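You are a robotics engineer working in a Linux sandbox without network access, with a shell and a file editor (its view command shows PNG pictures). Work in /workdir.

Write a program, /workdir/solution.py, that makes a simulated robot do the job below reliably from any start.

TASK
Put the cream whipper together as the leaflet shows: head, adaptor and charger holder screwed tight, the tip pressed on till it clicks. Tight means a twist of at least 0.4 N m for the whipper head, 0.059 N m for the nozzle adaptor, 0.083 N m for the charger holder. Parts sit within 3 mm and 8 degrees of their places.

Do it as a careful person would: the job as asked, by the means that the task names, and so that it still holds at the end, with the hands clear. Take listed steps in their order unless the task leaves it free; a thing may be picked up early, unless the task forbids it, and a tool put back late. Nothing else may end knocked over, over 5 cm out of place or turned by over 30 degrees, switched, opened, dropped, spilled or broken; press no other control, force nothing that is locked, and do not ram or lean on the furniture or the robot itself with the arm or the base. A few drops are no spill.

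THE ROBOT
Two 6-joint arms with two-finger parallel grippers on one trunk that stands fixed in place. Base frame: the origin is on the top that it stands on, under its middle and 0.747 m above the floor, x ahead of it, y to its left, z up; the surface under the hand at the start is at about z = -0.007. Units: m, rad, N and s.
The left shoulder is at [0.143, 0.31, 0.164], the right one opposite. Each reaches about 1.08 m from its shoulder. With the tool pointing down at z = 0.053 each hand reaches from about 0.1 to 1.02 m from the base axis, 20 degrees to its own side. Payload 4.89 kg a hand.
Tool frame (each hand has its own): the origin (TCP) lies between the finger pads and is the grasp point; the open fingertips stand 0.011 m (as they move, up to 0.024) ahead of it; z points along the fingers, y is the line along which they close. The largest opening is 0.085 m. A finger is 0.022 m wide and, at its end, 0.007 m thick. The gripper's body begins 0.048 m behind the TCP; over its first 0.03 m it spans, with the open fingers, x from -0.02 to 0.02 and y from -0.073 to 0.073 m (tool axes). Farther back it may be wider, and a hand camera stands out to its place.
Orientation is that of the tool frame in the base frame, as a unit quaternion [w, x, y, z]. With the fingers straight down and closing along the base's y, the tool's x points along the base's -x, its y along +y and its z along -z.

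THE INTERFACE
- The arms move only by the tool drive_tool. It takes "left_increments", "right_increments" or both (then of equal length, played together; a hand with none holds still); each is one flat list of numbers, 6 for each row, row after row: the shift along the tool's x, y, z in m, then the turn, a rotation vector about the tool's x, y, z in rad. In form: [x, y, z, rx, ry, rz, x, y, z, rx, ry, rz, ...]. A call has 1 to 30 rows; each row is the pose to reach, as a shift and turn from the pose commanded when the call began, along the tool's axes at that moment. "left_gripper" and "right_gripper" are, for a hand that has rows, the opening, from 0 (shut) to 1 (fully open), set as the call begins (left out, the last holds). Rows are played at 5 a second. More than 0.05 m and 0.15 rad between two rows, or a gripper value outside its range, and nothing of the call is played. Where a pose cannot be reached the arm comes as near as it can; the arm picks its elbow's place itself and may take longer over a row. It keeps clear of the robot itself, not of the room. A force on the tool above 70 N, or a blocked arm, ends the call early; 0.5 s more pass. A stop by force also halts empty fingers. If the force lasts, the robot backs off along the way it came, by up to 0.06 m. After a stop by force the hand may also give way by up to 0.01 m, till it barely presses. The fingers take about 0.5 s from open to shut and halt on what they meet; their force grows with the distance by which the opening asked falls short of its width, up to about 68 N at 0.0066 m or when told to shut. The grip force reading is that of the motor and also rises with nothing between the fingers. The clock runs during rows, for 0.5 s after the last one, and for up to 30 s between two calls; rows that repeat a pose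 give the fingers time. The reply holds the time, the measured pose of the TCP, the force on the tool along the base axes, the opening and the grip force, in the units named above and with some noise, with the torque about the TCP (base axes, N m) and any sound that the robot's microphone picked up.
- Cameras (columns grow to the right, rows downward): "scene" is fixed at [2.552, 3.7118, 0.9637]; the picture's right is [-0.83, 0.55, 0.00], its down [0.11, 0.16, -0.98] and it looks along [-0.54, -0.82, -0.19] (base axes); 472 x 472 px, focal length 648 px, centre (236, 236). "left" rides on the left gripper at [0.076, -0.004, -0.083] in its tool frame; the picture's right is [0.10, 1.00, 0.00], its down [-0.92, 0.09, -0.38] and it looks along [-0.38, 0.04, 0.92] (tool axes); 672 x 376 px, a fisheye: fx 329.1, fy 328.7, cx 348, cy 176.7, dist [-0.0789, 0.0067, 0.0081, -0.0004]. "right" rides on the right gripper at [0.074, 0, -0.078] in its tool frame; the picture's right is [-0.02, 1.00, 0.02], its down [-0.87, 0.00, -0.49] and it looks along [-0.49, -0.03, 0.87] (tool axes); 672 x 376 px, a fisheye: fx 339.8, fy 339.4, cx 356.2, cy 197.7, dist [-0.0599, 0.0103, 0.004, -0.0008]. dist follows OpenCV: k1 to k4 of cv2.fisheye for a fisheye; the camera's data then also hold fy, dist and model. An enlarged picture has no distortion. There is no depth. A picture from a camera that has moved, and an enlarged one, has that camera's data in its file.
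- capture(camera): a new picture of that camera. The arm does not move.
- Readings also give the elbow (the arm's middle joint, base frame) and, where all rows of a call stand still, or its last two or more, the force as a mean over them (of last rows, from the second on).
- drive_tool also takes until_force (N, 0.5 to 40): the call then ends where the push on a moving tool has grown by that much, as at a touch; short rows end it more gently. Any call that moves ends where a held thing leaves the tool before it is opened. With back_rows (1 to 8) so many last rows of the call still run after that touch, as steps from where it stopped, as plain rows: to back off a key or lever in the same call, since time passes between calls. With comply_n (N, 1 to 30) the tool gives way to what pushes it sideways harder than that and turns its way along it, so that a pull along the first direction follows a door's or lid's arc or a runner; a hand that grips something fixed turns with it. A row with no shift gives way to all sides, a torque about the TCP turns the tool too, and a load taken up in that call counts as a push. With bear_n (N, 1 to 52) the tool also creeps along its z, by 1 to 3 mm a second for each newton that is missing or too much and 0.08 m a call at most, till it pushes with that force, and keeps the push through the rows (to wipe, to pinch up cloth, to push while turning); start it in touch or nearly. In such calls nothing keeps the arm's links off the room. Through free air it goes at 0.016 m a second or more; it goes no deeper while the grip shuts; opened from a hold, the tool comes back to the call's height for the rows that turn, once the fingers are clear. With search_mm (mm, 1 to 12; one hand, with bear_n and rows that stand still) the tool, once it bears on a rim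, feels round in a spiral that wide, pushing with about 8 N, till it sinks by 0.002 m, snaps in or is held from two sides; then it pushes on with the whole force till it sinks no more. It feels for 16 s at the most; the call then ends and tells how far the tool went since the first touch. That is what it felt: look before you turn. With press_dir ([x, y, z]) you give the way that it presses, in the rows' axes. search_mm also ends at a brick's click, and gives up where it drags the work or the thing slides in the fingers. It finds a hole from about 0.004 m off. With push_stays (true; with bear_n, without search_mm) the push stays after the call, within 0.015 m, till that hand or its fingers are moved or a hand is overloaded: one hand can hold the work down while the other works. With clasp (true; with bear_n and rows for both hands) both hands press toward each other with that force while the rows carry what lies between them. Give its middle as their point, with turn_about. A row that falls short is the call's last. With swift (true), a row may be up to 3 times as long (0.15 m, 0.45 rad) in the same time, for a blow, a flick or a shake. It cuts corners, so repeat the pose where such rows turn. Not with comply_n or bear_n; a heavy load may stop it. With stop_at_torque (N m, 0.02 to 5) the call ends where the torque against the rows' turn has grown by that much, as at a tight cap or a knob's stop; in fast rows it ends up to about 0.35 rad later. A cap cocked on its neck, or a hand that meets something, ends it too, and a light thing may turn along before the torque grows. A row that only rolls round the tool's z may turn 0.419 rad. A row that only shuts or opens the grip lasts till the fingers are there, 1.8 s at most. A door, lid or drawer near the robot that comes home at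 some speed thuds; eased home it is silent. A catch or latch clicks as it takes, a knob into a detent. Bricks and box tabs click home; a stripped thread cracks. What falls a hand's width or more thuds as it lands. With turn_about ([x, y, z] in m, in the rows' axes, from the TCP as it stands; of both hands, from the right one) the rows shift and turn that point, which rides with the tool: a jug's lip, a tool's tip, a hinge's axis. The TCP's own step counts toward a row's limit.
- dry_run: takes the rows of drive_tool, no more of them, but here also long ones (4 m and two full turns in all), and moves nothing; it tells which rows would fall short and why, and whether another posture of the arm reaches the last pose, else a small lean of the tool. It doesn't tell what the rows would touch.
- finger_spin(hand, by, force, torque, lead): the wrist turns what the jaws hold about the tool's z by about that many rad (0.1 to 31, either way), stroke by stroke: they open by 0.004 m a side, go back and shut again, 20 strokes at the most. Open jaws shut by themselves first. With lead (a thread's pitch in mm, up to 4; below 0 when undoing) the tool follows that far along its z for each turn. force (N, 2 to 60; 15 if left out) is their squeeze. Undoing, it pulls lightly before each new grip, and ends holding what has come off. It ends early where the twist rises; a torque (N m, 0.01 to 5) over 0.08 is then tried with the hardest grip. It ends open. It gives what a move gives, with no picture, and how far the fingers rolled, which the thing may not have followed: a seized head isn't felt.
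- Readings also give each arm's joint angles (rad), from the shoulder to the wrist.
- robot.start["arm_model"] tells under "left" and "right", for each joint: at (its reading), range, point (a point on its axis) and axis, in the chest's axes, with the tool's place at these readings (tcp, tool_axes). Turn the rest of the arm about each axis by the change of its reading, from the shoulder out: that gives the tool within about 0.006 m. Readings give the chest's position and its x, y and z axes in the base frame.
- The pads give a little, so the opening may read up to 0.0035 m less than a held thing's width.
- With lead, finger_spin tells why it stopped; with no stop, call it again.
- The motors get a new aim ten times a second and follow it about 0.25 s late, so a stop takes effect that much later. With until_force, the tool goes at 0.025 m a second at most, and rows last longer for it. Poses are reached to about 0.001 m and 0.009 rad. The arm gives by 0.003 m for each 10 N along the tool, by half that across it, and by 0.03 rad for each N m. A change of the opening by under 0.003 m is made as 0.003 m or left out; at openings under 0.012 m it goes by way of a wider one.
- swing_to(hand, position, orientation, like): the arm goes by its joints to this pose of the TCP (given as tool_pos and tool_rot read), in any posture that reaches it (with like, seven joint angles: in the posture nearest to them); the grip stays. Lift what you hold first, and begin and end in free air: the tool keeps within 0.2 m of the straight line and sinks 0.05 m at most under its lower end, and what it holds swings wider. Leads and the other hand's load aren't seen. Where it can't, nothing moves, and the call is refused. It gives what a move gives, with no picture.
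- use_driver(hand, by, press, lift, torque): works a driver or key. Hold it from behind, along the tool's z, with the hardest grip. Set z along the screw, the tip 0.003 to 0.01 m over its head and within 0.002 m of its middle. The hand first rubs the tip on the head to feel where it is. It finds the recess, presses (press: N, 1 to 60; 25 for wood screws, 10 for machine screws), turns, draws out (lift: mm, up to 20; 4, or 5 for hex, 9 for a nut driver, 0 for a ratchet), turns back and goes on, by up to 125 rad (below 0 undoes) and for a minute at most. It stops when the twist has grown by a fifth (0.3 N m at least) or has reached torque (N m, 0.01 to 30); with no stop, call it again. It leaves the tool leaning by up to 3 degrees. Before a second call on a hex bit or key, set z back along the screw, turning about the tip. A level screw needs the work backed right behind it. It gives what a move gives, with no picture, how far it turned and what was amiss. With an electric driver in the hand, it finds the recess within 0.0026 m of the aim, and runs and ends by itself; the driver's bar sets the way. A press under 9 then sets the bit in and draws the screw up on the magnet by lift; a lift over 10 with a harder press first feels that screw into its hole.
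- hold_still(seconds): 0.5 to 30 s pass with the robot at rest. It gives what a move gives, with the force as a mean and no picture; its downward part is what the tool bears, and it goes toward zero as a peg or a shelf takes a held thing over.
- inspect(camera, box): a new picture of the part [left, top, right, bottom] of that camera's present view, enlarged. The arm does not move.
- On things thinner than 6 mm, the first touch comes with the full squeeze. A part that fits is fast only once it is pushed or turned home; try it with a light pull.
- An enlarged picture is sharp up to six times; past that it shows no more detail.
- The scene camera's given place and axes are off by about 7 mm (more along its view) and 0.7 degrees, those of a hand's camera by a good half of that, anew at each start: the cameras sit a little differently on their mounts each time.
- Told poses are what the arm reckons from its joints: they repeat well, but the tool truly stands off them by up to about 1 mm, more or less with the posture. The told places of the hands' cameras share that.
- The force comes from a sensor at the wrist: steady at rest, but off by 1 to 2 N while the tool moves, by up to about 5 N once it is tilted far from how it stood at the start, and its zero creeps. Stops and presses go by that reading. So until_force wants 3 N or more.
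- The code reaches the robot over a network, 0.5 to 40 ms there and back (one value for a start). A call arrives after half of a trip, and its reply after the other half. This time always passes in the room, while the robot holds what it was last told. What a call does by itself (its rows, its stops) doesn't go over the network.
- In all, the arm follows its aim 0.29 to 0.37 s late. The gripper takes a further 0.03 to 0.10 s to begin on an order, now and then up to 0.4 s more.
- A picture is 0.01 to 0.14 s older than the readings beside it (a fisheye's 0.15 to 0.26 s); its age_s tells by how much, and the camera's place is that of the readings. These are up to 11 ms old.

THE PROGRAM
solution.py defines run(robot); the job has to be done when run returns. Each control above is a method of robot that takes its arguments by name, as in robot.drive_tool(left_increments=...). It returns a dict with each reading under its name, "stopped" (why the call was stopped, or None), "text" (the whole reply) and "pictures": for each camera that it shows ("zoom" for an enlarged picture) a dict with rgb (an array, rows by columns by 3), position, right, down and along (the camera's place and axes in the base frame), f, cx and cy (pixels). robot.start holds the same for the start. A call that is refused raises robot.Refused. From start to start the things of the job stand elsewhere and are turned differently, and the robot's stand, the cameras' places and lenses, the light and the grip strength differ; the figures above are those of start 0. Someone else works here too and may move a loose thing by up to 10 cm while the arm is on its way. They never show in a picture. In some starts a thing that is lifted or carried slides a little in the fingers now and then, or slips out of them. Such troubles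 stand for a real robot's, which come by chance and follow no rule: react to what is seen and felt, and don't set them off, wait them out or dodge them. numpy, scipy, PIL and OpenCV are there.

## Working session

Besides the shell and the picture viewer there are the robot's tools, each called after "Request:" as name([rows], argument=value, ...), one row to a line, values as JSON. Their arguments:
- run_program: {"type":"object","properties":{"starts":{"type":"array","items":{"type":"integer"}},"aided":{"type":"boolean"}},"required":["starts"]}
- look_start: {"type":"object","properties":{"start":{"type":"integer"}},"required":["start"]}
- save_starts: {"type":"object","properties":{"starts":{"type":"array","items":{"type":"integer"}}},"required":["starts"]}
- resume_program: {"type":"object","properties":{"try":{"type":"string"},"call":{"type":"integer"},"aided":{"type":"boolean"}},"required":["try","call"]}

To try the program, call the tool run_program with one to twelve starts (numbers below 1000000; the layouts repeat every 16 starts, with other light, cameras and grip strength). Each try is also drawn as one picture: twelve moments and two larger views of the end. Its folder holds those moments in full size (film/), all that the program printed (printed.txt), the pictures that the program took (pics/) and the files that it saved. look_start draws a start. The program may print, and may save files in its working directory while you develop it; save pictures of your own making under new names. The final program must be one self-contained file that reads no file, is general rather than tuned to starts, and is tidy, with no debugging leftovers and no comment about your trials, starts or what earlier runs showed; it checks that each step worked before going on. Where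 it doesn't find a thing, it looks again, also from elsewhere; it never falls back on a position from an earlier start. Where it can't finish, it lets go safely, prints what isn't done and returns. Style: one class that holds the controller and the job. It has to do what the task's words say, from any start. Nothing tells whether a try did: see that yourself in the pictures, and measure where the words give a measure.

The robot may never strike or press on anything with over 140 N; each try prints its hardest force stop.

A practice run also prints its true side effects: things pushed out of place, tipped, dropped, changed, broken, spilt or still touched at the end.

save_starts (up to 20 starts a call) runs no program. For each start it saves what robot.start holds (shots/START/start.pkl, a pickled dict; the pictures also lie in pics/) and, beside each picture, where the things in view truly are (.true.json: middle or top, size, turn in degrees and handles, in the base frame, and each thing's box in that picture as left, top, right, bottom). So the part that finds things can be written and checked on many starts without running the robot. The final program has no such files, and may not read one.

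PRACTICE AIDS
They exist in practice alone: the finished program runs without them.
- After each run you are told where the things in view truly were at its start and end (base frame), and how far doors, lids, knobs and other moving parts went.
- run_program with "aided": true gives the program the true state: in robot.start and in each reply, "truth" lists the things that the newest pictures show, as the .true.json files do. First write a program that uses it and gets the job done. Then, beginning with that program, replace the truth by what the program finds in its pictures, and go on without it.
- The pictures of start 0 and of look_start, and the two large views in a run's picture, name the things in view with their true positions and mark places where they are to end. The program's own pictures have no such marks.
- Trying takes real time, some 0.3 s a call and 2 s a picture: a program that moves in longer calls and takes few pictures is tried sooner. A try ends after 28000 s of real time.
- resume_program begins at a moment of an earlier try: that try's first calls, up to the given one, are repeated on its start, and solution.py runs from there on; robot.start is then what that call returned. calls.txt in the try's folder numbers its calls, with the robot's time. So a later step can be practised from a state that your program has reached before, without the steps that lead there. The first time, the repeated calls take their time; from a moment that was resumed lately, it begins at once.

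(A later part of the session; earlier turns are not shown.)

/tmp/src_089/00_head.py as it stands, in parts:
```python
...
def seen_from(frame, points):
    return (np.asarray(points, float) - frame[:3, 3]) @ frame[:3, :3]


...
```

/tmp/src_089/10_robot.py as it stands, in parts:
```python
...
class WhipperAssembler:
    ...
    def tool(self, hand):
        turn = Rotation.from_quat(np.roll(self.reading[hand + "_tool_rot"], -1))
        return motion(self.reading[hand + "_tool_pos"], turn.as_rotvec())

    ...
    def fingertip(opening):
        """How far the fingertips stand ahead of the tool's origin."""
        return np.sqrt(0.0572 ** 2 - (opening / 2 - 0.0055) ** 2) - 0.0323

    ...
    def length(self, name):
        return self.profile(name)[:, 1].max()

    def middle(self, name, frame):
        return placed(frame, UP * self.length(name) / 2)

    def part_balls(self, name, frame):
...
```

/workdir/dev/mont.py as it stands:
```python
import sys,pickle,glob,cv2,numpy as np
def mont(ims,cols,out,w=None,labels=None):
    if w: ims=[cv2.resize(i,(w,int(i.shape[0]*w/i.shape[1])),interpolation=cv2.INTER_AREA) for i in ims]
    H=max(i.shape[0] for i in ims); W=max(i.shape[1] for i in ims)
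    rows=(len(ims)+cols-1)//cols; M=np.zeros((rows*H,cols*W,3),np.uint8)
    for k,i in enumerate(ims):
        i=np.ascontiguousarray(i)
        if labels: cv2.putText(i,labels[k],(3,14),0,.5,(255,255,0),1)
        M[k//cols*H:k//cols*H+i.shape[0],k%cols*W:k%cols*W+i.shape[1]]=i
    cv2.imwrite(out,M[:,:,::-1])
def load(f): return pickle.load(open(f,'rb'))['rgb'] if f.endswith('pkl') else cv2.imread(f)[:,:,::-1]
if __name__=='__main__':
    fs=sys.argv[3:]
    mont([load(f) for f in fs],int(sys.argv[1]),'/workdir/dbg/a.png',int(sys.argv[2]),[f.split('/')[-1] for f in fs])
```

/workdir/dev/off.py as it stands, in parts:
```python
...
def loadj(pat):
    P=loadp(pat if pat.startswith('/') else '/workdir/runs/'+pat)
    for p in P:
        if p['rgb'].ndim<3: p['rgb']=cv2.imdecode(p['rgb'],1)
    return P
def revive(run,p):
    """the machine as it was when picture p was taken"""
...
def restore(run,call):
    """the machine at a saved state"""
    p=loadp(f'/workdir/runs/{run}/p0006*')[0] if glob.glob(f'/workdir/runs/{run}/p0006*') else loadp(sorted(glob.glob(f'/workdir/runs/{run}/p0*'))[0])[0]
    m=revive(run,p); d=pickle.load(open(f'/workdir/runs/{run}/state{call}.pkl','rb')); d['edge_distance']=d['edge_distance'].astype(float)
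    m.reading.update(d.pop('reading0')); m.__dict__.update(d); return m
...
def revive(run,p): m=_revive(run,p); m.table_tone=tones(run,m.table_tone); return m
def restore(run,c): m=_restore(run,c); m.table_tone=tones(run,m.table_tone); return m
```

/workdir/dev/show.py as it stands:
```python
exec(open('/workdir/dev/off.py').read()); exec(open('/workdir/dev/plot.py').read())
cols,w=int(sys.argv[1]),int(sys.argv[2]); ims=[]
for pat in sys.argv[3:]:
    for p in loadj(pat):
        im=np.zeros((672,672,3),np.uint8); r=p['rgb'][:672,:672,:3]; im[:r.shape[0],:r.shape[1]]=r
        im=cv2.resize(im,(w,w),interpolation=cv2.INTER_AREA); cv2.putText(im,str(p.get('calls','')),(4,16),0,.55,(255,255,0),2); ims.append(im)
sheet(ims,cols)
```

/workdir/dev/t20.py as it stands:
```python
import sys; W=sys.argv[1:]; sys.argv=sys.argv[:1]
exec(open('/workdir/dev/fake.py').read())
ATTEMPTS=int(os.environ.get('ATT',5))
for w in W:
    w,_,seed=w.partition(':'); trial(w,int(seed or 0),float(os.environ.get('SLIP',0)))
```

```bash
cd /workdir/dev; cat off.py; cat full.py; cat two.sh fr.sh f.sh
```

```text
"""offline harness"""
import glob,pickle,time,sys
exec(''.join(open(f).read() for f in sorted(glob.glob('/workdir/src/[0-9]*.py'))))
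from mont import mont
np.set_printoptions(precision=4,suppress=True,linewidth=170)
def loadp(pat): return [pickle.load(open(f,'rb')) for f in sorted(glob.glob(pat))]
def machine(start):
    return WhipperAssembler(SimpleNamespace(start=pickle.load(open(f'/workdir/shots/{start}/start.pkl','rb'))))
def view(m,p):
    m.reading.update(p['state']); return m.make_view(p['hand'],p)
def draw(m,v,pts,im=None,col=(255,0,255)):
    im=np.ascontiguousarray(v.lens['rgb'][...,:3]).copy() if im is None else im
    for u in m.project(v,pts):
        if np.all(abs(u)<3000): cv2.circle(im,tuple(int(x) for x in np.round(u*8)),10,col,-1,cv2.LINE_AA,3)
    return im
def drawpart(m,v,name,F,im=None,col=(255,0,255),s=None):
    return draw(m,v,m.outline(m.solids(name),v,F@np.diag([MM*(s or m.scale)]*3+[1]))[0],im,col)
def loadj(pat):
    P=loadp(pat if pat.startswith('/') else '/workdir/runs/'+pat)
    for p in P:
        if p['rgb'].ndim<3: p['rgb']=cv2.imdecode(p['rgb'],1)
    return P
def revive(run,p):
    """the machine as it was when picture p was taken"""
    import re
    m=machine(0); fs=sorted(glob.glob(f'/workdir/runs/{run}/state*.pkl'),key=lambda f:int(re.findall(r'state(\d+)',f)[0]))
    if fs: d=pickle.load(open(fs[0],'rb')); d['edge_distance']=d['edge_distance'].astype(float); m.__dict__.update(d)
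    m.__dict__.update(p['me']); m.reading.update(p['state'])
    for h in HANDS:
        for f in sorted(glob.glob(f'/workdir/runs/{run}/p*calibrate*.pkl')):
            c=pickle.load(open(f,'rb'))
            if c['hand']==h and 'dist' in c:
                r=dict(m.reading); m.reading.update(c['state']); m.told_mount[h]=np.linalg.inv(m.tool(h))@pose(c['position'],c['along'],c['right']); m.lens[h]={k:c[k] for k in ('f','fy','cx','cy','dist')}; m.reading=r; break
    return m
def restore(run,call):
    """the machine at a saved state"""
    p=loadp(f'/workdir/runs/{run}/p0006*')[0] if glob.glob(f'/workdir/runs/{run}/p0006*') else loadp(sorted(glob.glob(f'/workdir/runs/{run}/p0*'))[0])[0]
    m=revive(run,p); d=pickle.load(open(f'/workdir/runs/{run}/state{call}.pkl','rb')); d['edge_distance']=d['edge_distance'].astype(float)
    m.reading.update(d.pop('reading0')); m.__dict__.update(d); return m
import os
def tones(run,old):
    """old runs: a stand-in for the enlarged pictures' table tone"""
    if not old or isinstance(next(iter(old)),tuple): return old
    f=f'/tmp/T{run}.pkl'
    if not os.path.exists(f):
        mix=np.array([[1,0,1/3],[-1,-1,1/3],[0,1,1/3]],np.float32); T={h:[] for h in HANDS}
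        for g in sorted(glob.glob(f'/workdir/runs/{run}/p*examine*')+glob.glob(f'/workdir/runs/{run}/p*sight*')):
            p=loadj(g)[0]; T[p['hand']].append(np.median((np.log(p['rgb'][::8,::8].astype(np.float32)+12)@mix).reshape(-1,3),0))
        pickle.dump({h:np.median(t,0) for h,t in T.items() if t},open(f,'wb'))
    Z=pickle.load(open(f,'rb')); new={(h,True):t for h,t in old.items()}
    new.update({(h,False):np.float32(np.r_[Z.get(h,t)[:2],t[2]]) for h,t in old.items()}); return new
_revive,_restore=revive,restore
def revive(run,p): m=_revive(run,p); m.table_tone=tones(run,m.table_tone); return m
def restore(run,c): m=_restore(run,c); m.table_tone=tones(run,m.table_tone); return m


import pickle, time, traceback, re
np.set_printoptions(precision=4, suppress=True, linewidth=200)
def mm(v): return '(' + ' '.join('%.1f' % (x * 1e3) for x in np.ravel(v)) + ')'
class Dev(WhipperAssembler):
    n = 0; calls = 0; SAVE = True; LIMIT = 6000
    def __init__(s, robot):
        s.truth = {}; s.fresh = set(); s.t0 = time.time(); s.tag = ''; s.heed(robot.start); super().__init__(robot)
    def heed(s, r):
        if r.get('truth'):
            s.fresh = {t['name'].split()[-1] for t in r['truth']}
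            for t in r['truth']: s.truth[t['name'].split()[-1]] = t
    def log(s, *a):
        with open('log.txt', 'a') as f: print('#%d' % s.calls, *a, file=f)
    def call(s, control, **k):
        r = super().call(control, **k); s.heed(r); s.calls += 1
        if time.time() - s.t0 > s.LIMIT: print('TIME OUT'); raise SystemExit
        extra = [re.sub(r'; the commanded pose.*', '', l) for l in r['text'].split('\n') if not l.startswith(('left_', 'right_', 'time_s', 'chest', 'head pan', 'left joints', 'right joints')) and 'of its own' not in l and l]
        opts = {a: (round(b, 3) if isinstance(b, float) else b) for a, b in k.items() if 'increments' not in a and a not in ('press_dir', 'turn_about', 'hand') and not ('gripper' in a and b > 0)}
        h = k.get('hand') or ('left' if 'left_increments' in k else 'right' if 'right_increments' in k else None)
        g = s.reading
        if h and (extra or opts): s.log('   .', h[0].upper(), opts, extra, mm(g[h + '_tool_pos']), 'F', g[h + '_force'], 'M', g[h + '_ft_torque'], 'w', g[h + '_grip_width'])
        if control in ('capture', 'inspect') and s.SAVE:
            h = k['camera']; p = r['pictures']['zoom' if control == 'inspect' else h]
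            who = [f.name for f in traceback.extract_stack() if f.name in ('calibrate', 'search', 'examine', 'sight', 'measure', 'measure_grip')]
            p = dict(p, rgb=cv2.imencode('.jpg', p['rgb'][..., :3], [cv2.IMWRITE_JPEG_QUALITY, 97])[1], hand=h, state={k: v for k, v in g.items() if k not in ('pictures', 'text', 'truth')}, truth=dict(s.truth), me=s.state(small=True), calls=s.calls)
            pickle.dump(p, open(f'p{s.calls:04d}_{who[-1] if who else "x"}_{s.tag}.pkl', 'wb'))
        return r
    KEYS = ('parts', 'last_seen', 'fitted', 'scale', 'table', 'walls', 'mount', 'table_tone', 'held', 'worker', 'helper', 'hold', 'site', 'truth', 'calls', 'leaflet', 'clutter', 'edge_distance')
    def state(s, small=False):
        d = {k: getattr(s, k) for k in s.KEYS[:-3 if small else None]}
        if not small: d['edge_distance'] = d['edge_distance'].astype(np.float16); d['reading0'] = {k: v for k, v in s.reading.items() if k not in ('pictures', 'text', 'truth')}
        return d
    def report(s, e):
        tb = traceback.extract_tb(e.__traceback__)
        s.log('!! SETBACK', repr(e), '<'.join(f.name for f in tb[::-1] if 'super()' not in (f.line or '')))
        pickle.dump(s.state(), open(f'state{s.calls}.pkl', 'wb'))
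        if not isinstance(e, RuntimeError): traceback.print_exc(); s.bug = True
    bug = False
    def recover(s):
        if s.bug: raise SystemExit
        super().recover()
    def off(s, n, F=None):
        if n not in s.fresh or (F is None and n not in s.parts): return ''
        t = s.truth[n]; F = s.parts[n] if F is None else F; c = np.array(t['centre'], float); a = np.radians(t['yaw'])
        if n == 'head' and t['tilt'] < 10:
            c = np.r_[c[:2], t['foot_top_z'][0]] - heading(a + np.pi / 2) * (t['size'][1] - t['size'][0]) / 2
            return 'ERR %s yaw %.0f tilt %d' % (mm(F[:3, 3] - c), (np.degrees(np.arctan2(F[1, 0], F[0, 0]) - a) + 180) % 360 - 180, t['tilt'])
        return 'ERR %s tilt %.0f/%d' % (mm(s.middle(n, F) - c), np.degrees(np.arccos(np.clip(F[2, 2], -1, 1))), t['tilt'])
    def fit_part(s, views, name, *a, **k):
        r = super().fit_part(views, name, *a, **k); s.qs.append(round(float(r.quality), 2)); return r
    qs = []
    def examine(s, n, p, *a):
        s.tag = n; s.qs = []; r = super().examine(n, p, *a); s.log('examine', n, mm(p), 'x%d' % (r * 10), s.qs, s.off(n), 'scale %.3f' % s.scale if n == 'gasket' else ''); return r
    def sight(s, h, n):
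        s.tag = n; s.qs = []; b = s.parts[n]
        try: super().sight(h, n)
        finally: s.log('sight', h, n, s.qs, mm((s.parts[n] - b)[:3, 3]) if n in s.parts else '', s.off(n))
    def measure(s, n):
        s.tag = n; s.qs = []; b = s.parts[n]
        try: super().measure(n)
        finally: s.log('measure', n, s.qs, mm((s.parts[n] - b)[:3, 3]) if n in s.parts else '', s.off(n))
    def measure_grip(s, h):
        g = s.held[h]; s.tag = g.name; s.qs = []; b = g.frame
        try: return super().measure_grip(h)
        finally: s.log('grip', g.name, s.qs, mm((g.frame - b)[:3, 3]), '%.1fdeg' % np.degrees(np.linalg.norm(step_between(b, g.frame)[3:])), s.off(g.name, s.tool(h) @ g.frame))
    def feel_table(s, v):
        super().feel_table(v); t = s.truth.get('bottle'); s.log('table', mm(s.table), t and (t['foot_top_z'], 'scale %.3f' % (t['size'][2] / .122)))
    def choose_site(s):
        t = time.time(); r = super().choose_site(); s.log('SITE', r, s.helper, r and (mm(s.site), mm(s.parts['bottle'][:3, 3]), s.hold.round(2)), '%.0fs' % (time.time() - t)); return r
    def take(s, h, n, pick):
        s.log('TAKE', h, n, 'lean %.0f' % (np.degrees(np.arccos(-pick[2, 2].clip(-1, 1))) * np.sign(pick[2, 0] + 1e-6)), 'to axis %.0f' % np.degrees(np.arccos(np.clip(-pick[:3, 2] @ s.parts[n][:3, 2], -1, 1)))); super().take(h, n, pick)
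    def relocate(s, n, spots=None):
        s.log('RELOCATE', n); super().relocate(n, spots)
    def foot_above(s, h, stage):
        r = super().foot_above(h, stage)
        if stage < 2: s.log('foot', s.held[h].name, mm((s.tool(h) @ s.held[h].frame)[:3, 3] - s.seat(s.held[h].name, 1)))
        return r
    def twist(s, h): r = super().twist(h); s.tw.append(r); return r
    tw = []
    def tighten(s, n):
        s.tw = []; r = super().tighten(n); s.log('TWIST', n, '%.2f' % r, s.tw); return r
    def work_free(s, n):
        s.tw = []; log = s.log; s.log = lambda *a: None
        try: super().work_free(n)
        finally: s.log = log; s.log('WORKED', len(s.tw), 'grip', s.reading[s.helper + '_finger_force'], s.tw[:14], s.tw[-14:])
    def fasten(s, n):
        try: super().fasten(n)
        finally:
            if 'truth' in s.robot.start and 'bottle' in s.parts: s.tag = n; s.zoom(s.helper, s.parts['bottle'][:3, 3] + UP * .165 * s.scale, .06)
            if n in s.parts: s.log('HOME', n, mm(s.parts[n][2, 3] - s.seat(n, 2)[2]), s.off(n))
    def persist(s, step, *a):
        r = super().persist(step, *a); s.log('=====', step.__name__, *a, r, 'sim %.0fs real %.0fs' % (s.reading['time_s'], time.time() - s.t0))
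        pickle.dump(s.state(), open(f'state{s.calls}.pkl', 'wb')); return r
def run(robot):
    try: Dev(robot).assemble()
    except SystemExit: pass
#!/bin/bash
cd /workdir/dev; export OMP_NUM_THREADS=1 OPENBLAS_NUM_THREADS=1; a=(); b=(); i=0
for w in "$@"; do if ((i++%2)); then b+=($w); else a+=($w); fi; done
(timeout ${T:-560} python3 t20.py "${a[@]}" > /tmp/f0.txt 2>&1 & timeout ${T:-560} python3 t20.py "${b[@]}" > /tmp/f1.txt 2>&1; wait)
cat /tmp/f0.txt /tmp/f1.txt | sed 's/relocate<relocate<//g; s/<add\]/]/g; s/067_start//; s/| reloc bottle -> ([^)]*) 1.0//; s/ -> ([^)]*) [-0-9.]*//g; s/| reloc //g' > /tmp/f.txt
#!/bin/bash
# fr.sh RUN CALL files : build with the program's state of that run at (or just before) that call; files define exp(s)
cd /workdir/dev; python3 - "$1" "$2" <<'P' > /tmp/state.py
import sys,glob,re,pickle,base64,zlib
from types import SimpleNamespace
run,call=sys.argv[1],int(sys.argv[2])
S=sorted((int(re.findall(r'state(\d+)',f)[0]),f) for f in glob.glob(f'/workdir/runs/{run}/state*.pkl')); S=[x for x in S if x[0]<=call]
d=pickle.load(open(S[-1][1],'rb'))
P=sorted((int(re.findall(r'/p(\d+)_',f)[0]),f) for f in glob.glob(f'/workdir/runs/{run}/p0*.pkl')); P=[x for x in P if S[-1][0]<x[0]<=call]
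if P: d.update(pickle.load(open(P[-1][1],'rb'))['me'])
d['calls']=call
print("STATE=%r"%base64.b64encode(zlib.compress(pickle.dumps(d))).decode())
print('''
def run(robot):
    import base64, zlib
    Dev.SAVE = False; s = Dev(robot); n = s.calls; Dev.SAVE = True; t = s.truth
    s.__dict__.update(pickle.loads(zlib.decompress(base64.b64decode(STATE)))); s.calls += n; s.truth.update(t); s.edge_distance = s.edge_distance.astype(float)
    try: exp(s)
    except SystemExit: pass
''')
P
shift; shift; ./f.sh /tmp/state.py "$@"
#!/bin/bash
cd /workdir/dev; ./mk.sh ../src/[0-5]*.py full.py "$@"; python3 -m py_compile ../solution.py; python3 -m pyflakes ../solution.py 2>/dev/null
```

```bash
cd /workdir; sed -n 1,22p runs/089_start206/log.txt | cut -c1-220; echo ...; sed -n 100,132p runs/089_start206/log.txt | cut -c1-220; ls runs/089_start206 | grep "p05\|state"
```

```text
#45    . L {'left_gripper': 0.0} [] (240.5 150.4 380.2) F [0.2, 0.1, -0.3] M [0.0, 0.02, 0.0] w 0.0
#48    . L {'until_force': 4} ['stopped in row 13 (left hand): the force on the tool changed by as much as was asked'] (274.6 69.0 15.5) F [0.0, 0.1, 0.8] M [-0.01, -0.02, 0.01] w 0.0
#49 table (-8.4) None
#57 examine gasket (293.2 -235.4 -8.4) x29 [0.48, 0.18, 0.2, 0.18, 0.2, 0.64]  scale 1.112
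#65 examine piston (306.7 -293.3 -8.4) x24 [0.33, 0.18, 0.1, 0.15, 0.11, 0.36]  
#73 examine adaptor (137.6 -210.4 -8.4) x26 [0.06, 0.05, 0.29, 0.24, 0.28, 0.39]  
#81 examine charger (287.3 -464.5 -8.4) x40 [0.05, 0.07, 0.43, 0.27, 0.08, 0.55]  
#89 examine bottle (217.0 -380.2 -8.4) x30 [0.41, 0.08, 0.1, 0.11, 0.12, 0.56]  
#96 examine holder (115.5 -112.0 -8.4) x39 [0.08, 0.05, 0.43, 0.24, 0.12, 0.55]  
#103 examine tip (51.2 -286.3 -8.4) x23 [0.04, 0.04, 0.33, 0.19, 0.33, 0.39]  
#113 examine head (209.0 -8.8 -8.4) x24 [0.37, 0.19, 0.15, 0.15, 0.14, 0.45]  
#113 ===== survey True sim 194s real 287s
#113 SITE True left ('(257.4 75.4 -8.4)', '(216.5 -395.5 -8.3)', array([ 1.05,  0.4 ,  2.7 ,  1.53, -2.12, -0.  ])) 65s
#113 RELOCATE bottle
#113 TAKE right bottle lean 30 to axis 30
#118 sight right bottle [0.7] (-1.1 0.9 0.0) 
#121    . R {'until_force': 6} [] (219.5 -391.8 93.9) F [-0.5, 0.8, -0.4] M [-0.15, -0.07, 0.04] w 0.0759
#122    . R {'right_gripper': 0.0} [] (219.7 -391.5 94.0) F [-0.5, 1.8, -0.6] M [-0.21, -0.13, 0.08] w 0.0628
#125 grip bottle [0.67, 0.67] (-0.2 0.5 -0.5) 0.3deg 
#126    . R {} ['heard: thud', 'stopped in row 6 (right hand): the held thing left the tool'] (318.7 -245.1 243.1) F [-0.9, 0.6, -1.5] M [-0.18, -0.06, 0.03] w 0.0
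#126 !! SETBACK RuntimeError('the right arm did not get through') follow<travel<go<put_down<relocate<arrange<add<persist
#154 examine bottle (-225.7 -43.9 -8.4) x0 [0.02, 0.01, 0.02, 0.01, 0.02, 0.02]  
...
#488    . R {'right_gripper': 0.0} [] (285.7 129.8 209.2) F [0.7, 0.6, -0.9] M [-0.08, 0.1, 0.0] w 0.0
#491    . R {'until_force': 4} ['stopped in row 7 (right hand): the force on the tool changed by as much as was asked'] (299.3 138.7 182.0) F [-0.1, 0.5, 0.9] M [-0.05, 0.01, 0.02] w 0.0
#492 HOME head (-0.3) 
#492 ===== add head True sim 982s real 1360s
#499 measure head [0.33, 0.16, 0.33] (-0.1 0.6 0.0) 
#499 TAKE right piston lean 0 to axis 0
#504 sight right piston [0.01]  
#504 !! SETBACK RuntimeError('the piston is no longer where it was') sight<take<bring<add<persist
#512 examine piston (305.8 -288.6 -8.4) x0 [0.02, 0.01, 0.03, 0.02, 0.02, 0.03]  
#535 examine piston (377.6 -177.5 -8.4) x22 [0.1, 0.1, 0.31, 0.19, 0.12, 0.35]  
#535 RELOCATE piston
#538 TAKE left piston lean 30 to axis 90
#539 !! SETBACK RuntimeError('the left arm found no free way') go<take<relocate<bring<add<persist
#542 RELOCATE piston
#542 TAKE left piston lean 30 to axis 90
#550 sight left piston [0.38] (1.1 -0.4 0.0) 
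#553    . L {'until_force': 6} [] (371.5 -192.6 20.0) F [-0.9, -1.4, 0.1] M [0.16, -0.09, 0.07] w 0.0363
#554    . L {'left_gripper': 0.0} [] (371.5 -192.6 20.0) F [-0.5, -1.7, 0.1] M [0.21, -0.03, 0.11] w 0.0
#555 !! SETBACK RuntimeError('the piston is not between the fingers') grasp<take<relocate<bring<add<persist
#566 examine piston (385.0 -178.8 -8.4) x23 [0.08, 0.08, 0.32, 0.19, 0.1, 0.36]  
#566 SITE True left ('(284.2 130.3 -8.4)', '(284.2 130.3 -8.3)', array([ 0.97,  0.4 ,  2.74,  1.57, -2.23, -0.  ])) 2s
#566 RELOCATE piston
#566 !! SETBACK RuntimeError('no hand gets at the piston') drag<relocate<bring<add<persist
#567 RELOCATE piston
#567 !! SETBACK RuntimeError('no hand gets at the piston') drag<relocate<bring<add<persist
#568 RELOCATE piston
#568 !! SETBACK RuntimeError('no hand gets at the piston') drag<relocate<bring<add<persist
#569 RELOCATE piston
#569 !! SETBACK RuntimeError('no hand gets at the piston') drag<relocate<bring<add<persist
#603 examine piston (387.4 -184.8 -8.4) x22 [0.06, 0.09, 0.32, 0.16, 0.11, 0.39]  
#603 SITE True left ('(284.2 130.3 -8.4)', '(284.2 130.3 -8.3)', array([ 0.98,  0.4 ,  2.74,  1.56, -2.25, -0.  ])) 3s
#603 RELOCATE piston
#603 !! SETBACK RuntimeError('no hand gets at the piston') drag<relocate<bring<add<persist
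p0504_sight_piston.pkl
p0508_examine_piston.pkl
p0512_examine_piston.pkl
p0516_search_piston.pkl
p0519_search_piston.pkl
p0522_search_piston.pkl
p0525_search_piston.pkl
p0528_search_piston.pkl
p0531_examine_piston.pkl
p0535_examine_piston.pkl
p0550_sight_piston.pkl
p0562_examine_piston.pkl
p0566_examine_piston.pkl
p0583_search_piston.pkl
p0586_search_piston.pkl
p0589_search_piston.pkl
p0592_search_piston.pkl
p0595_search_piston.pkl
p0599_examine_piston.pkl
state113.pkl
state126.pkl
state294.pkl
state382.pkl
state492.pkl
state504.pkl
state539.pkl
state555.pkl
state566.pkl
state567.pkl
state568.pkl
state569.pkl
state603.pkl
state604.pkl
state605.pkl
state606.pkl
state639.pkl
state640.pkl
state641.pkl
state642.pkl
state675.pkl
state677.pkl
```

```bash
cd /workdir/dev; python3 show.py 3 440 '089_start206/p05[0-6]*'; cat plot.py | head -60
```

```text
def plot(m,extra=None,title=''):
    im=np.full((520,620,3),255,np.uint8); k=380
    def px(p): return (int(310-p[1]*k),int(380-p[0]*k))
    g=grid(np.arange(-.4,.9,.008),np.arange(-.8,.8,.008),[0])
    for p in g[m.on_map(m.edge_distance,g)>0]: cv2.circle(im,px(p),2,(215,235,215),-1)
    for n,d in m.walls: t=np.cross(n,UP); cv2.line(im,px(n*d+t),px(n*d-t),(0,0,0),2)
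    for balls,c in ((m.helping_arm(),(255,170,170)),(m.leaflet,(200,200,120)),(m.clutter,(120,120,120)),(MAST,(180,180,180)))+(((extra,(170,170,255)),) if extra is not None else ()):
        for b in balls: cv2.circle(im,px(b),int(b[3]*k),c,1)
    for h in HANDS: cv2.circle(im,px(SHOULDER*MIRROR[h]),25,(0,0,0),2)
    for n,F in m.parts.items():
        for b in m.part_balls(n,F): cv2.circle(im,px(b),int(b[3]*k),(0,0,200),-1)
        cv2.putText(im,n[:4],tuple(np.add(px(F[:3,3]),(8,-4)).tolist()),0,.4,(0,0,0),1)
    cv2.putText(im,title,(10,20),0,.6,(0,0,0),1); return im
def sheet(ims,cols,path='/workdir/dbg/a.png'):
    from PIL import Image
    while len(ims)%cols: ims.append(ims[0]*0)
    Image.fromarray(np.vstack([np.hstack(ims[i:i+cols]) for i in range(0,len(ims),cols)])).save(path)
```

View /workdir/dbg/a.png

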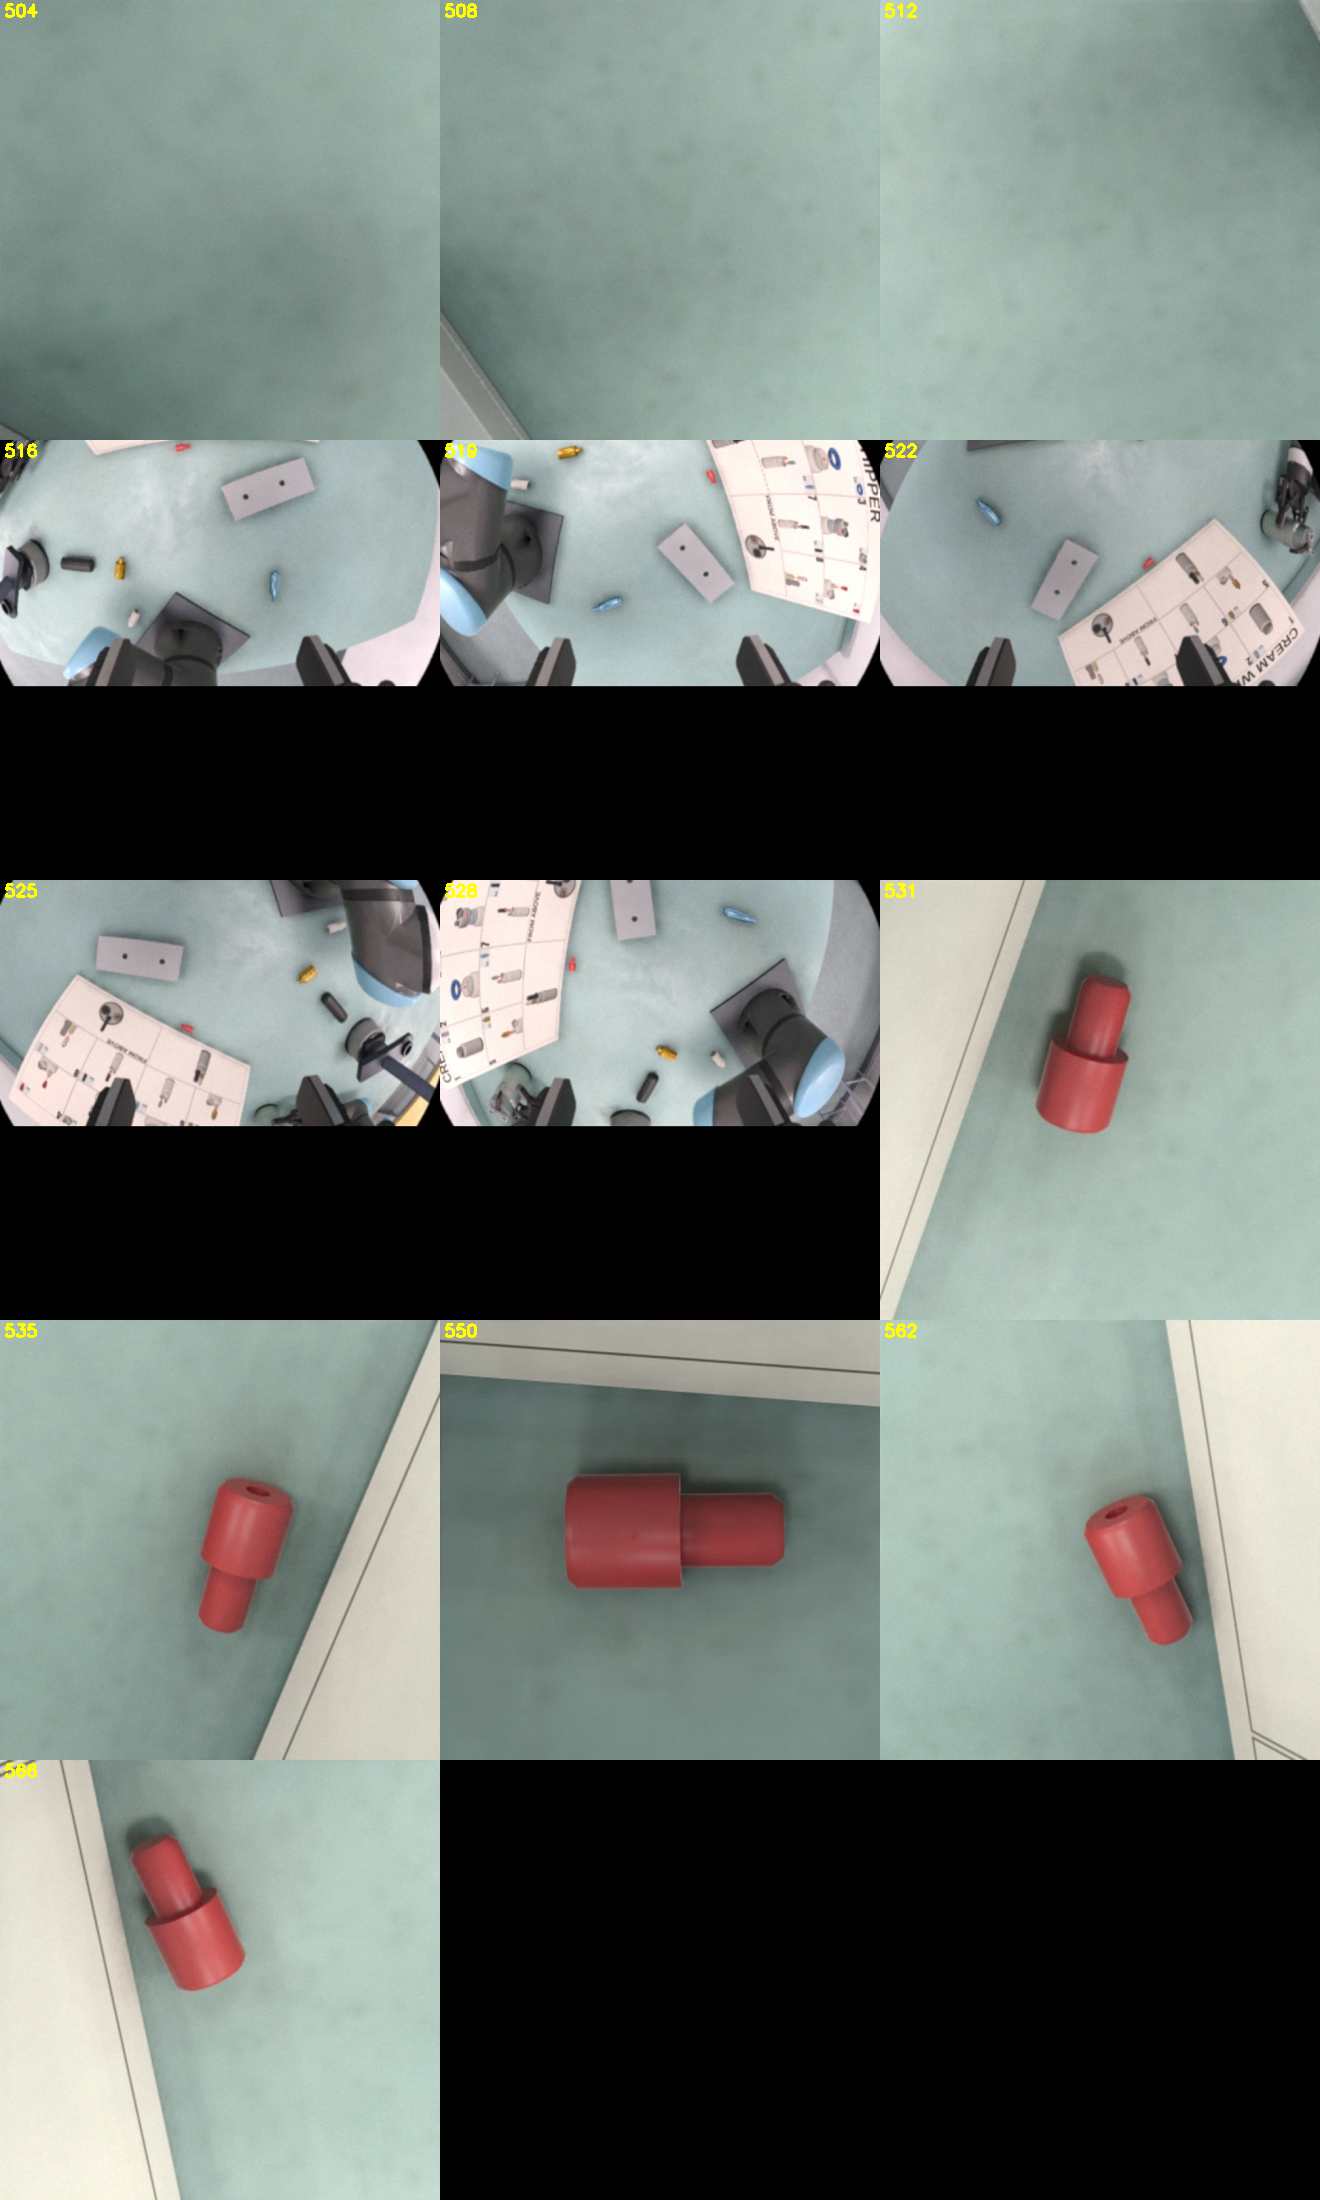

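```bash
cd /workdir; sed -n 535,560p runs/089_start206/calls.txt | cut -c1-250; cat runs/089_start206/printed.txt | tail -5; ls runs/089_start206/*.txt
```

```text
535 1046.6 s inspect
536 1052.7 s drive_tool
537 1053.7 s drive_tool
538 1055.0 s drive_tool
539 1056.3 s drive_tool
540 1058.2 s hold_still
541 1059.4 s drive_tool
542 1060.6 s drive_tool
543 1062.9 s drive_tool
544 1070.1 s drive_tool
545 1074.3 s drive_tool
546 1078.6 s drive_tool
547 1082.8 s drive_tool
548 1085.0 s drive_tool
549 1086.0 s hold_still
550 1086.0 s inspect
551 1087.1 s drive_tool
552 1087.9 s drive_tool
553 1090.1 s drive_tool
554 1091.3 s drive_tool
555 1092.5 s drive_tool
556 1093.6 s hold_still
557 1094.8 s drive_tool
558 1099.2 s drive_tool
559 1100.0 s drive_tool
560 1103.4 s drive_tool
Not done: piston, adaptor, charger, holder, tip not fitted.
runs/089_start206/calls.txt
runs/089_start206/log.txt
runs/089_start206/printed.txt
```

```bash
cd /workdir/dev; cat > /tmp/a.py <<'E'
exec(open('off.py').read())
m=restore('089_start206',555)
p=loadj('089_start206/p0550*')[0]; m2=revive('089_start206',p)
F=m2.parts['piston']; T=m.tool('left')
print('piston middle in tool',seen_from(T,m2.middle('piston',F))*1e3,'tip',m.fingertip(m.length('piston'))*1e3)
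m=restore('089_start206',566); F=m.parts['piston']; own=m.part_balls('piston',F)
print('overlap with leaflet model',(cdist(own[:,:3],m.leaflet[:,:3])-own[:,3:]-m.leaflet[:,3]).min()*1e3, m.middle('piston',F))
E
python3 /tmp/a.py; cat ed.py; cat fk.sh; ls; sed -n 1,200p t20.py
```

```text
def sub(path, old, new, count=1):
    s=open(path).read(); assert old in s, (path, old[:70]); open(path,'w').write(s.replace(old,new,count))
def redef(path, name, text):
    """replace a method (with its decorator) by text"""
    import re
    s=open(path).read(); m=re.search(r'(    @staticmethod\n)?    def '+name+r'\(.*?(?=\n    (def |@|# ---)|\n\ndef |\Z)',s,re.S); assert m,name
    open(path,'w').write(s[:m.start()]+(text.strip('\n')+'\n' if text.strip() else '')+s[m.end()+(0 if text.strip() else 1):])
H,R,V,F,A,C,J=('/workdir/src/'+n+'.py' for n in ('00_head','10_robot','20_vision','30_find','40_handle','45_act','50_job'))
#!/bin/bash
cd /workdir/dev; export OMP_NUM_THREADS=1 OPENBLAS_NUM_THREADS=1
(timeout ${T:-560} python3 fake.py 0 "$@" > /tmp/f0.txt 2>&1 & timeout ${T:-560} python3 fake.py 1 "$@" > /tmp/f1.txt 2>&1; wait)
cat /tmp/f0.txt /tmp/f1.txt | sed 's/relocate<relocate<//g; s/<add\]/]/g; s/067_start//; s/| reloc bottle -> ([^)]*) 1.0//' > /tmp/f.txt
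base.py
bench.py
bench.sh
c1.py
c2.py
cal0.py
cm.py
cmpz.py
col.py
devmix.py
e1.py
e10.py
e11.py
e12.py
e13.py
e14.py
e15.py
e16.py
e17.py
e18.py
e19.py
e2.py
e20.py
e21.py
e3.py
e4.py
e5.py
e6.py
e7.py
e8.py
e9.py
ed.py
exp.py
f.sh
fake.py
fing.py
fk.sh
fr.sh
full.py
h1.py
h10.py
h11.py
h12.py
h13.py
h14.py
h15.py
h16.py
h2.py
h3.py
h4.py
h5.py
h6.py
h7.py
h8.py
h9.py
hc.py
hm.py
hw.py
k1.py
k2.py
kit.py
mk.sh
mont.py
mos.py
off.py
p1.py
p2.py
plot.py
pr.sh
queue
rect.py
rect2.py
show.py
sv.py
t1.py
t10.py
t11.py
t14.py
t15.py
t16.py
t17.py
t18.py
t19.py
t2.py
t20.py
t3.py
t4.py
t5.py
t6.py
t7.py
t8.py
t9.py
top.py
two.sh
v1.py
v2.py
v3.py
v4.py
v5.py
v6.py
v7.py
w185.py
w185b.py
w185c.py
worlds.py
x.sh
x1.py
xr.sh
import sys; W=sys.argv[1:]; sys.argv=sys.argv[:1]
exec(open('/workdir/dev/fake.py').read())
ATTEMPTS=int(os.environ.get('ATT',5))
for w in W:
    w,_,seed=w.partition(':'); trial(w,int(seed or 0),float(os.environ.get('SLIP',0)))Traceback (most recent call last):
  File "/tmp/a.py", line 1, in <module>
    exec(open('off.py').read())
    ~~~~^^^^^^^^^^^^^^^^^^^^^^^
  File "<string>", line 4, in <module>
ModuleNotFoundError: No module named 'mont'
```

```bash
cd /workdir/dev; PYTHONPATH=. python3 /tmp/a.py; cat fake.py
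```

```text
"""kinematic stand-in for the robot: exercises planning and control flow only"""
exec(open('/workdir/dev/worlds.py').read())
import traceback
def mm(v): return '(' + ' '.join('%.0f' % (x * 1e3) for x in np.ravel(v)) + ')'
class Fake(WhipperAssembler):
    def __init__(s,w,seed=0,slip=0.0,force=None):
        super().__init__(SimpleNamespace(start=pickle.load(open('/workdir/shots/0/start.pkl','rb'))))
        s.__dict__.update(world(w)); s.true=dict(s.parts); s.rng=np.random.default_rng(seed); s.slip=slip; s.events=[]; s.calls=0; s.between={h:0 for h in HANDS}; s.force=dict(force or {}); s.worst=1
        for h in HANDS: s.put(h,s.solve(h,pose(LOOKOUT*MIRROR[h],-UP,(-1,0,0)))[0])
    def put(s,h,q):
        F=s.skeleton(h,q)[0][0]; s.reading[h+'_joint angles']=np.insert(q,2,0); s.reading[h+'_tool_pos']=F[:3,3]; s.reading[h+'_tool_rot']=np.roll(Rotation.from_matrix(F[:3,:3]).as_quat(),1)
    def call(s,control,**k):
        global JOINT_LOW,JOINT_HIGH
        s.calls+=1
        if control=='drive_tool':
            h='left' if 'left_increments' in k else 'right'; T=s.tool(h); A=motion(k.get('turn_about',(0,0,0)))
            if h+'_gripper' in k:
                w=k[h+'_gripper']*OPEN; s.reading[h+'_grip_width']=max(w,s.between[h])
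                if w>s.between[h]: s.between[h]=0
            keep=JOINT_LOW,JOINT_HIGH; JOINT_LOW=JOINT_LOW-[.2,.2,.1,.2,.3,.07]; JOINT_HIGH=JOINT_HIGH+[.2,.2,.05,.2,.3,.07]
            for row in np.reshape(k[h+'_increments'],(-1,6)):
                F=T@A@motion(row[:3],row[3:])@np.linalg.inv(A); Q=[q for f in (1,-1) for q in s.solve(h,F,f) if not np.isnan(q[0])]
                q=min(Q,key=lambda q:np.abs(q-s.joints(h)).max()) if Q else None
                if q is None or np.abs(q-s.joints(h)).max()>.7: s.events.append('UNREACH '+'<'.join(f.name for f in traceback.extract_stack()[::-1][2:6])); break
                s.put(h,q)
            JOINT_LOW,JOINT_HIGH=keep
            if 'stop_at_torque' in k: s.turns=getattr(s,'turns',0)+1; return {'stopped':s.turns%8==0,'text':''}
        return {'stopped':None,'text':'stopped'}
    def grasp(s,h,n,carried=False):
        s.between[h]=s.span(n,s.tool(h))*(.45 if n=='gasket' else 1); super().grasp(h,n,carried)
        if carried: s.will=s.rng.random()<s.slip or n in s.force
    def release(s,h):
        n=s.held[h].name; super().release(h); s.true[n]=s.parts[n].copy()
        if traceback.extract_stack()[-2].name in('put_down','recover'):
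            F=s.parts[n]; c=np.r_[s.middle(n,F)[:2],s.table]; z=F[2,2]
            up={'gasket':np.sign(z+1e-3),'head':1 if z>.7 else -1 if z<-.7 else 0}.get(n,np.round(z*.55))
            if up: s.true[n]=pose(c+UP*(up<0)*s.length('valve port' if n=='head' else n),UP*up,np.cross(F[:3,1],UP*up) if abs(F[2,1])<.7 else F[:3,0])
    def follow(s,h,route):
        g=s.held[h]
        if g and g.carried and s.will:
            s.will=False; route=route[:max(3,int(len(route)*s.rng.uniform(.1,.95)))]; super().follow(h,route); n=g.name
            s.drop(n,s.tool(h)[:3,3]); s.between[h]=0; s.reading[h+'_grip_width']=0; raise RuntimeError('slip')
        super().follow(h,route)
    def drop(s,n,at):
        kinds={}
        for a in s.attitudes(n): kinds.setdefault(tuple(a[2,:3].round(2)),[]).append(a)
        if n=='gasket': kinds={k:v for k,v in kinds.items() if abs(k[2])>.99}
        elif n!='head': kinds={k:v for k,v in kinds.items() if abs(k[2])<.1}
        if n in s.force: kinds={k:v for k,v in kinds.items() if abs(k[2]-s.force[n])<.2}
        L=s.leaflet[:,:3].reshape(22,17,3); LF=pose(L[0,0],UP,L[0,-1]-L[0,0]); ext=seen_from(LF,L[-1,-1]); b=np.vstack([MAST,s.surroundings([n])])
        for _ in range(200):
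            p=np.r_[at[:2],s.table]+heading(s.rng.uniform(0,7))*s.rng.uniform(.01,.18)
            A=list(kinds.values())[s.rng.integers(len(kinds))]; A=A[s.rng.integers(len(A))]
            def gap(p): a=s.part_balls(n,shifted(A,p)); return (np.linalg.norm(a[:,None,:3]-b[:,:3],axis=2)-a[:,3:]-b[:,3]).min()
            x,y,_=seen_from(LF,p)
            if x>-.01 and -.05<y/ext[1]<1.05:
                p=p-LF[:3,0]*x
                while gap(p)<-.004: p=p-LF[:3,0]*.002
                p=p-LF[:3,0]*s.rng.uniform(0,.06)
            if gap(p)>-.004 and s.on_map(s.edge_distance,p)>.01 and (s.floor(s.part_balls(n,shifted(A,p))[:,:3])==s.table).all() and all(p@w<d for w,d in s.walls): break
        F=shifted(A,p); s.force.pop(n,0); s.true[n]=F; s.events.append('slip %s %s up=%s gap %.0f'%(n,mm(p[:2]),F[2,:3].round(1),gap(p)*1e3))
    def touch(s,h,d,speed=0):
        who=traceback.extract_stack()[-2].name
        if who=='set_on' and s.rng.random()<float(os.environ.get('MISS',0)): s.lower(h,s.foot_above(h,0)-.0025); return True
        s.lower(h,s.foot_above(h,1) if who=='set_on' else d-{'feel_top':.005,'put_down':.004,'settle':.005,'recover':0,'drag':.006}[who]); return True
    def twist(s,h): return 1.0*bool(s.held[h])
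    def zoom(s,h,p,r): s.calls+=1; return SimpleNamespace(tool=s.tool(h))
    def look(s,h): s.calls+=1; return SimpleNamespace(tool=s.tool(h))
    def rule_out(s,v,b): pass
    def fit_part(s,v,n,F,*a,**k): return SimpleNamespace(frame=F.copy(),quality=1.0,all_round=1.0,scale=s.scale)
    def sightings(s,n,V):
        p=np.r_[s.middle(n,s.true[n])[:2],s.table]; return [p] if np.linalg.norm((V[0].tool[:3,3]-p)[:2])<.4 else []
    def recognise(s,n,V,p): return SimpleNamespace(frame=s.true[n].copy(),all_round=1.0*(np.linalg.norm((s.middle(n,s.true[n])-p)[:2])<.025),scale=s.scale)
    def relocate(s,n,spots=None):
        s.events.append('reloc '+n); super().relocate(n,spots); s.events[-1]+=' -> %s %.1f'%(mm(s.parts[n][:2,3]),s.parts[n][2,2])
    def drag(s,n):
        h,T,sh=c=s.choose_drag(n) or (None,)*3; s.choose_drag=lambda n: h and c
        try: super().drag(n)
        finally: del s.choose_drag
        s.true[n]=shifted(s.true[n],sh*.7); s.events.insert(-1,'drag %s lean %.0f'%(mm(sh[:2]),np.degrees(np.arccos(-T[2,2]))))
    def weigh_sites(s,*a): r=super().weigh_sites(*a); s.merits.append('%.1f'%r); return r
    def choose_site(s):
        s.merits=[]; t=time.time(); r=super().choose_site(); s.events.append('site %s %s %.0fs [%s]'%(r and s.helper,r and mm(s.site[:2]),time.time()-t,' '.join(k+'*%d'%len(list(g)) for k,g in itertools.groupby(s.merits)))); return r
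    def report(s,e):
        if not isinstance(e,RuntimeError): raise e
        if str(e)!='slip': s.events.append('!! %s [%s]'%(e,'<'.join(f.name for f in traceback.extract_tb(e.__traceback__)[::-1][:-1])))
    def job(s):
        ok=all(s.persist(s.add,n) for n in PARTS[1:]); return s.persist(s.clear_away) and ok
def trial(w,seed=0,slip=0.0,force=None):
    m=Fake(w,seed,slip,force); t=time.time(); ok=m.job(); ev=[(k,len(list(g))) for k,g in itertools.groupby(m.events)]
    print(w,seed,'OK' if ok else 'FAILED',m.calls,'calls %.0fs'%(time.time()-t),'|',' | '.join(k+(' x%d'%n if n>1 else '') for k,n in ev),flush=True); return m
def brief(m): return ' | '.join(k+(' x%d'%n if n>1 else '') for k,n in [(k,len(list(g))) for k,g in itertools.groupby([e for e in m.events if not re.fullmatch('reloc \\w+|site .*',e)])]).replace('relocate<relocate<','').replace('<add]',']')
def setup(w,n,seed,force=None):
    m=Fake(w,seed,0,force); f=f'/tmp/S{w}.pkl'
    if not os.path.exists(f): m.choose_site(); pickle.dump({k:getattr(m,k) for k in ('helper','worker','site','hold')},open(f,'wb'))
    m.__dict__.update(pickle.load(open(f,'rb'))); at=m.parts[n][:3,3]+(m.site-m.parts[n][:3,3])*m.rng.uniform()
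    if n!='bottle':
        m.note('bottle',pose(m.site))
        for k in PARTS[1:PARTS.index(n)]:
            m.note(k,pose(m.seat(k,2),UP,heading(m.rng.uniform(0,7)))); m.fitted[k]=np.linalg.inv(m.parts['bottle'])@m.parts[k]
        m.put(m.worker,m.parking(m.worker)); m.put(m.helper,m.hold); m.grasp(m.helper,'bottle'); m.true=dict(m.parts)
    m.drop(n,at); m.parts[n]=m.true[n].copy(); return m
def case(w,n,seed,force=None):
    m=setup(w,n,seed,force); t=time.time(); ok=m.persist(m.add,n) if n!='bottle' else m.persist(m.arrange)
    print('OK' if ok else 'FAILED',w.replace('067_start',''),seed,'%.0fs'%(time.time()-t),brief(m),flush=True); return m
if __name__=='__main__' and len(sys.argv)>3 and sys.argv[3]=='cases':
    ATTEMPTS=5; names=sys.argv[4].split(',') if len(sys.argv)>4 else PARTS
    for i in range(int(sys.argv[2])+int(sys.argv[1]),10**6,2):
        r=np.random.default_rng(i); case(ALL[r.integers(len(ALL))],names[r.integers(len(names))],i)
elif __name__=='__main__' and len(sys.argv)>1:
    part,seed,slip=int(sys.argv[1]),int(sys.argv[2]),float(sys.argv[3])
    for i,w in enumerate(ALL):
        if i%2==part: trial(w,seed+i,slip,eval(sys.argv[4]) if len(sys.argv)>4 else None)Traceback (most recent call last):
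  File "/tmp/a.py", line 1, in <module>
    exec(open('off.py').read())
    ~~~~^^^^^^^^^^^^^^^^^^^^^^^
  File "<string>", line 3, in <module>
  File "<string>", line 7, in <module>
ModuleNotFoundError: No module named 'cv2'
```

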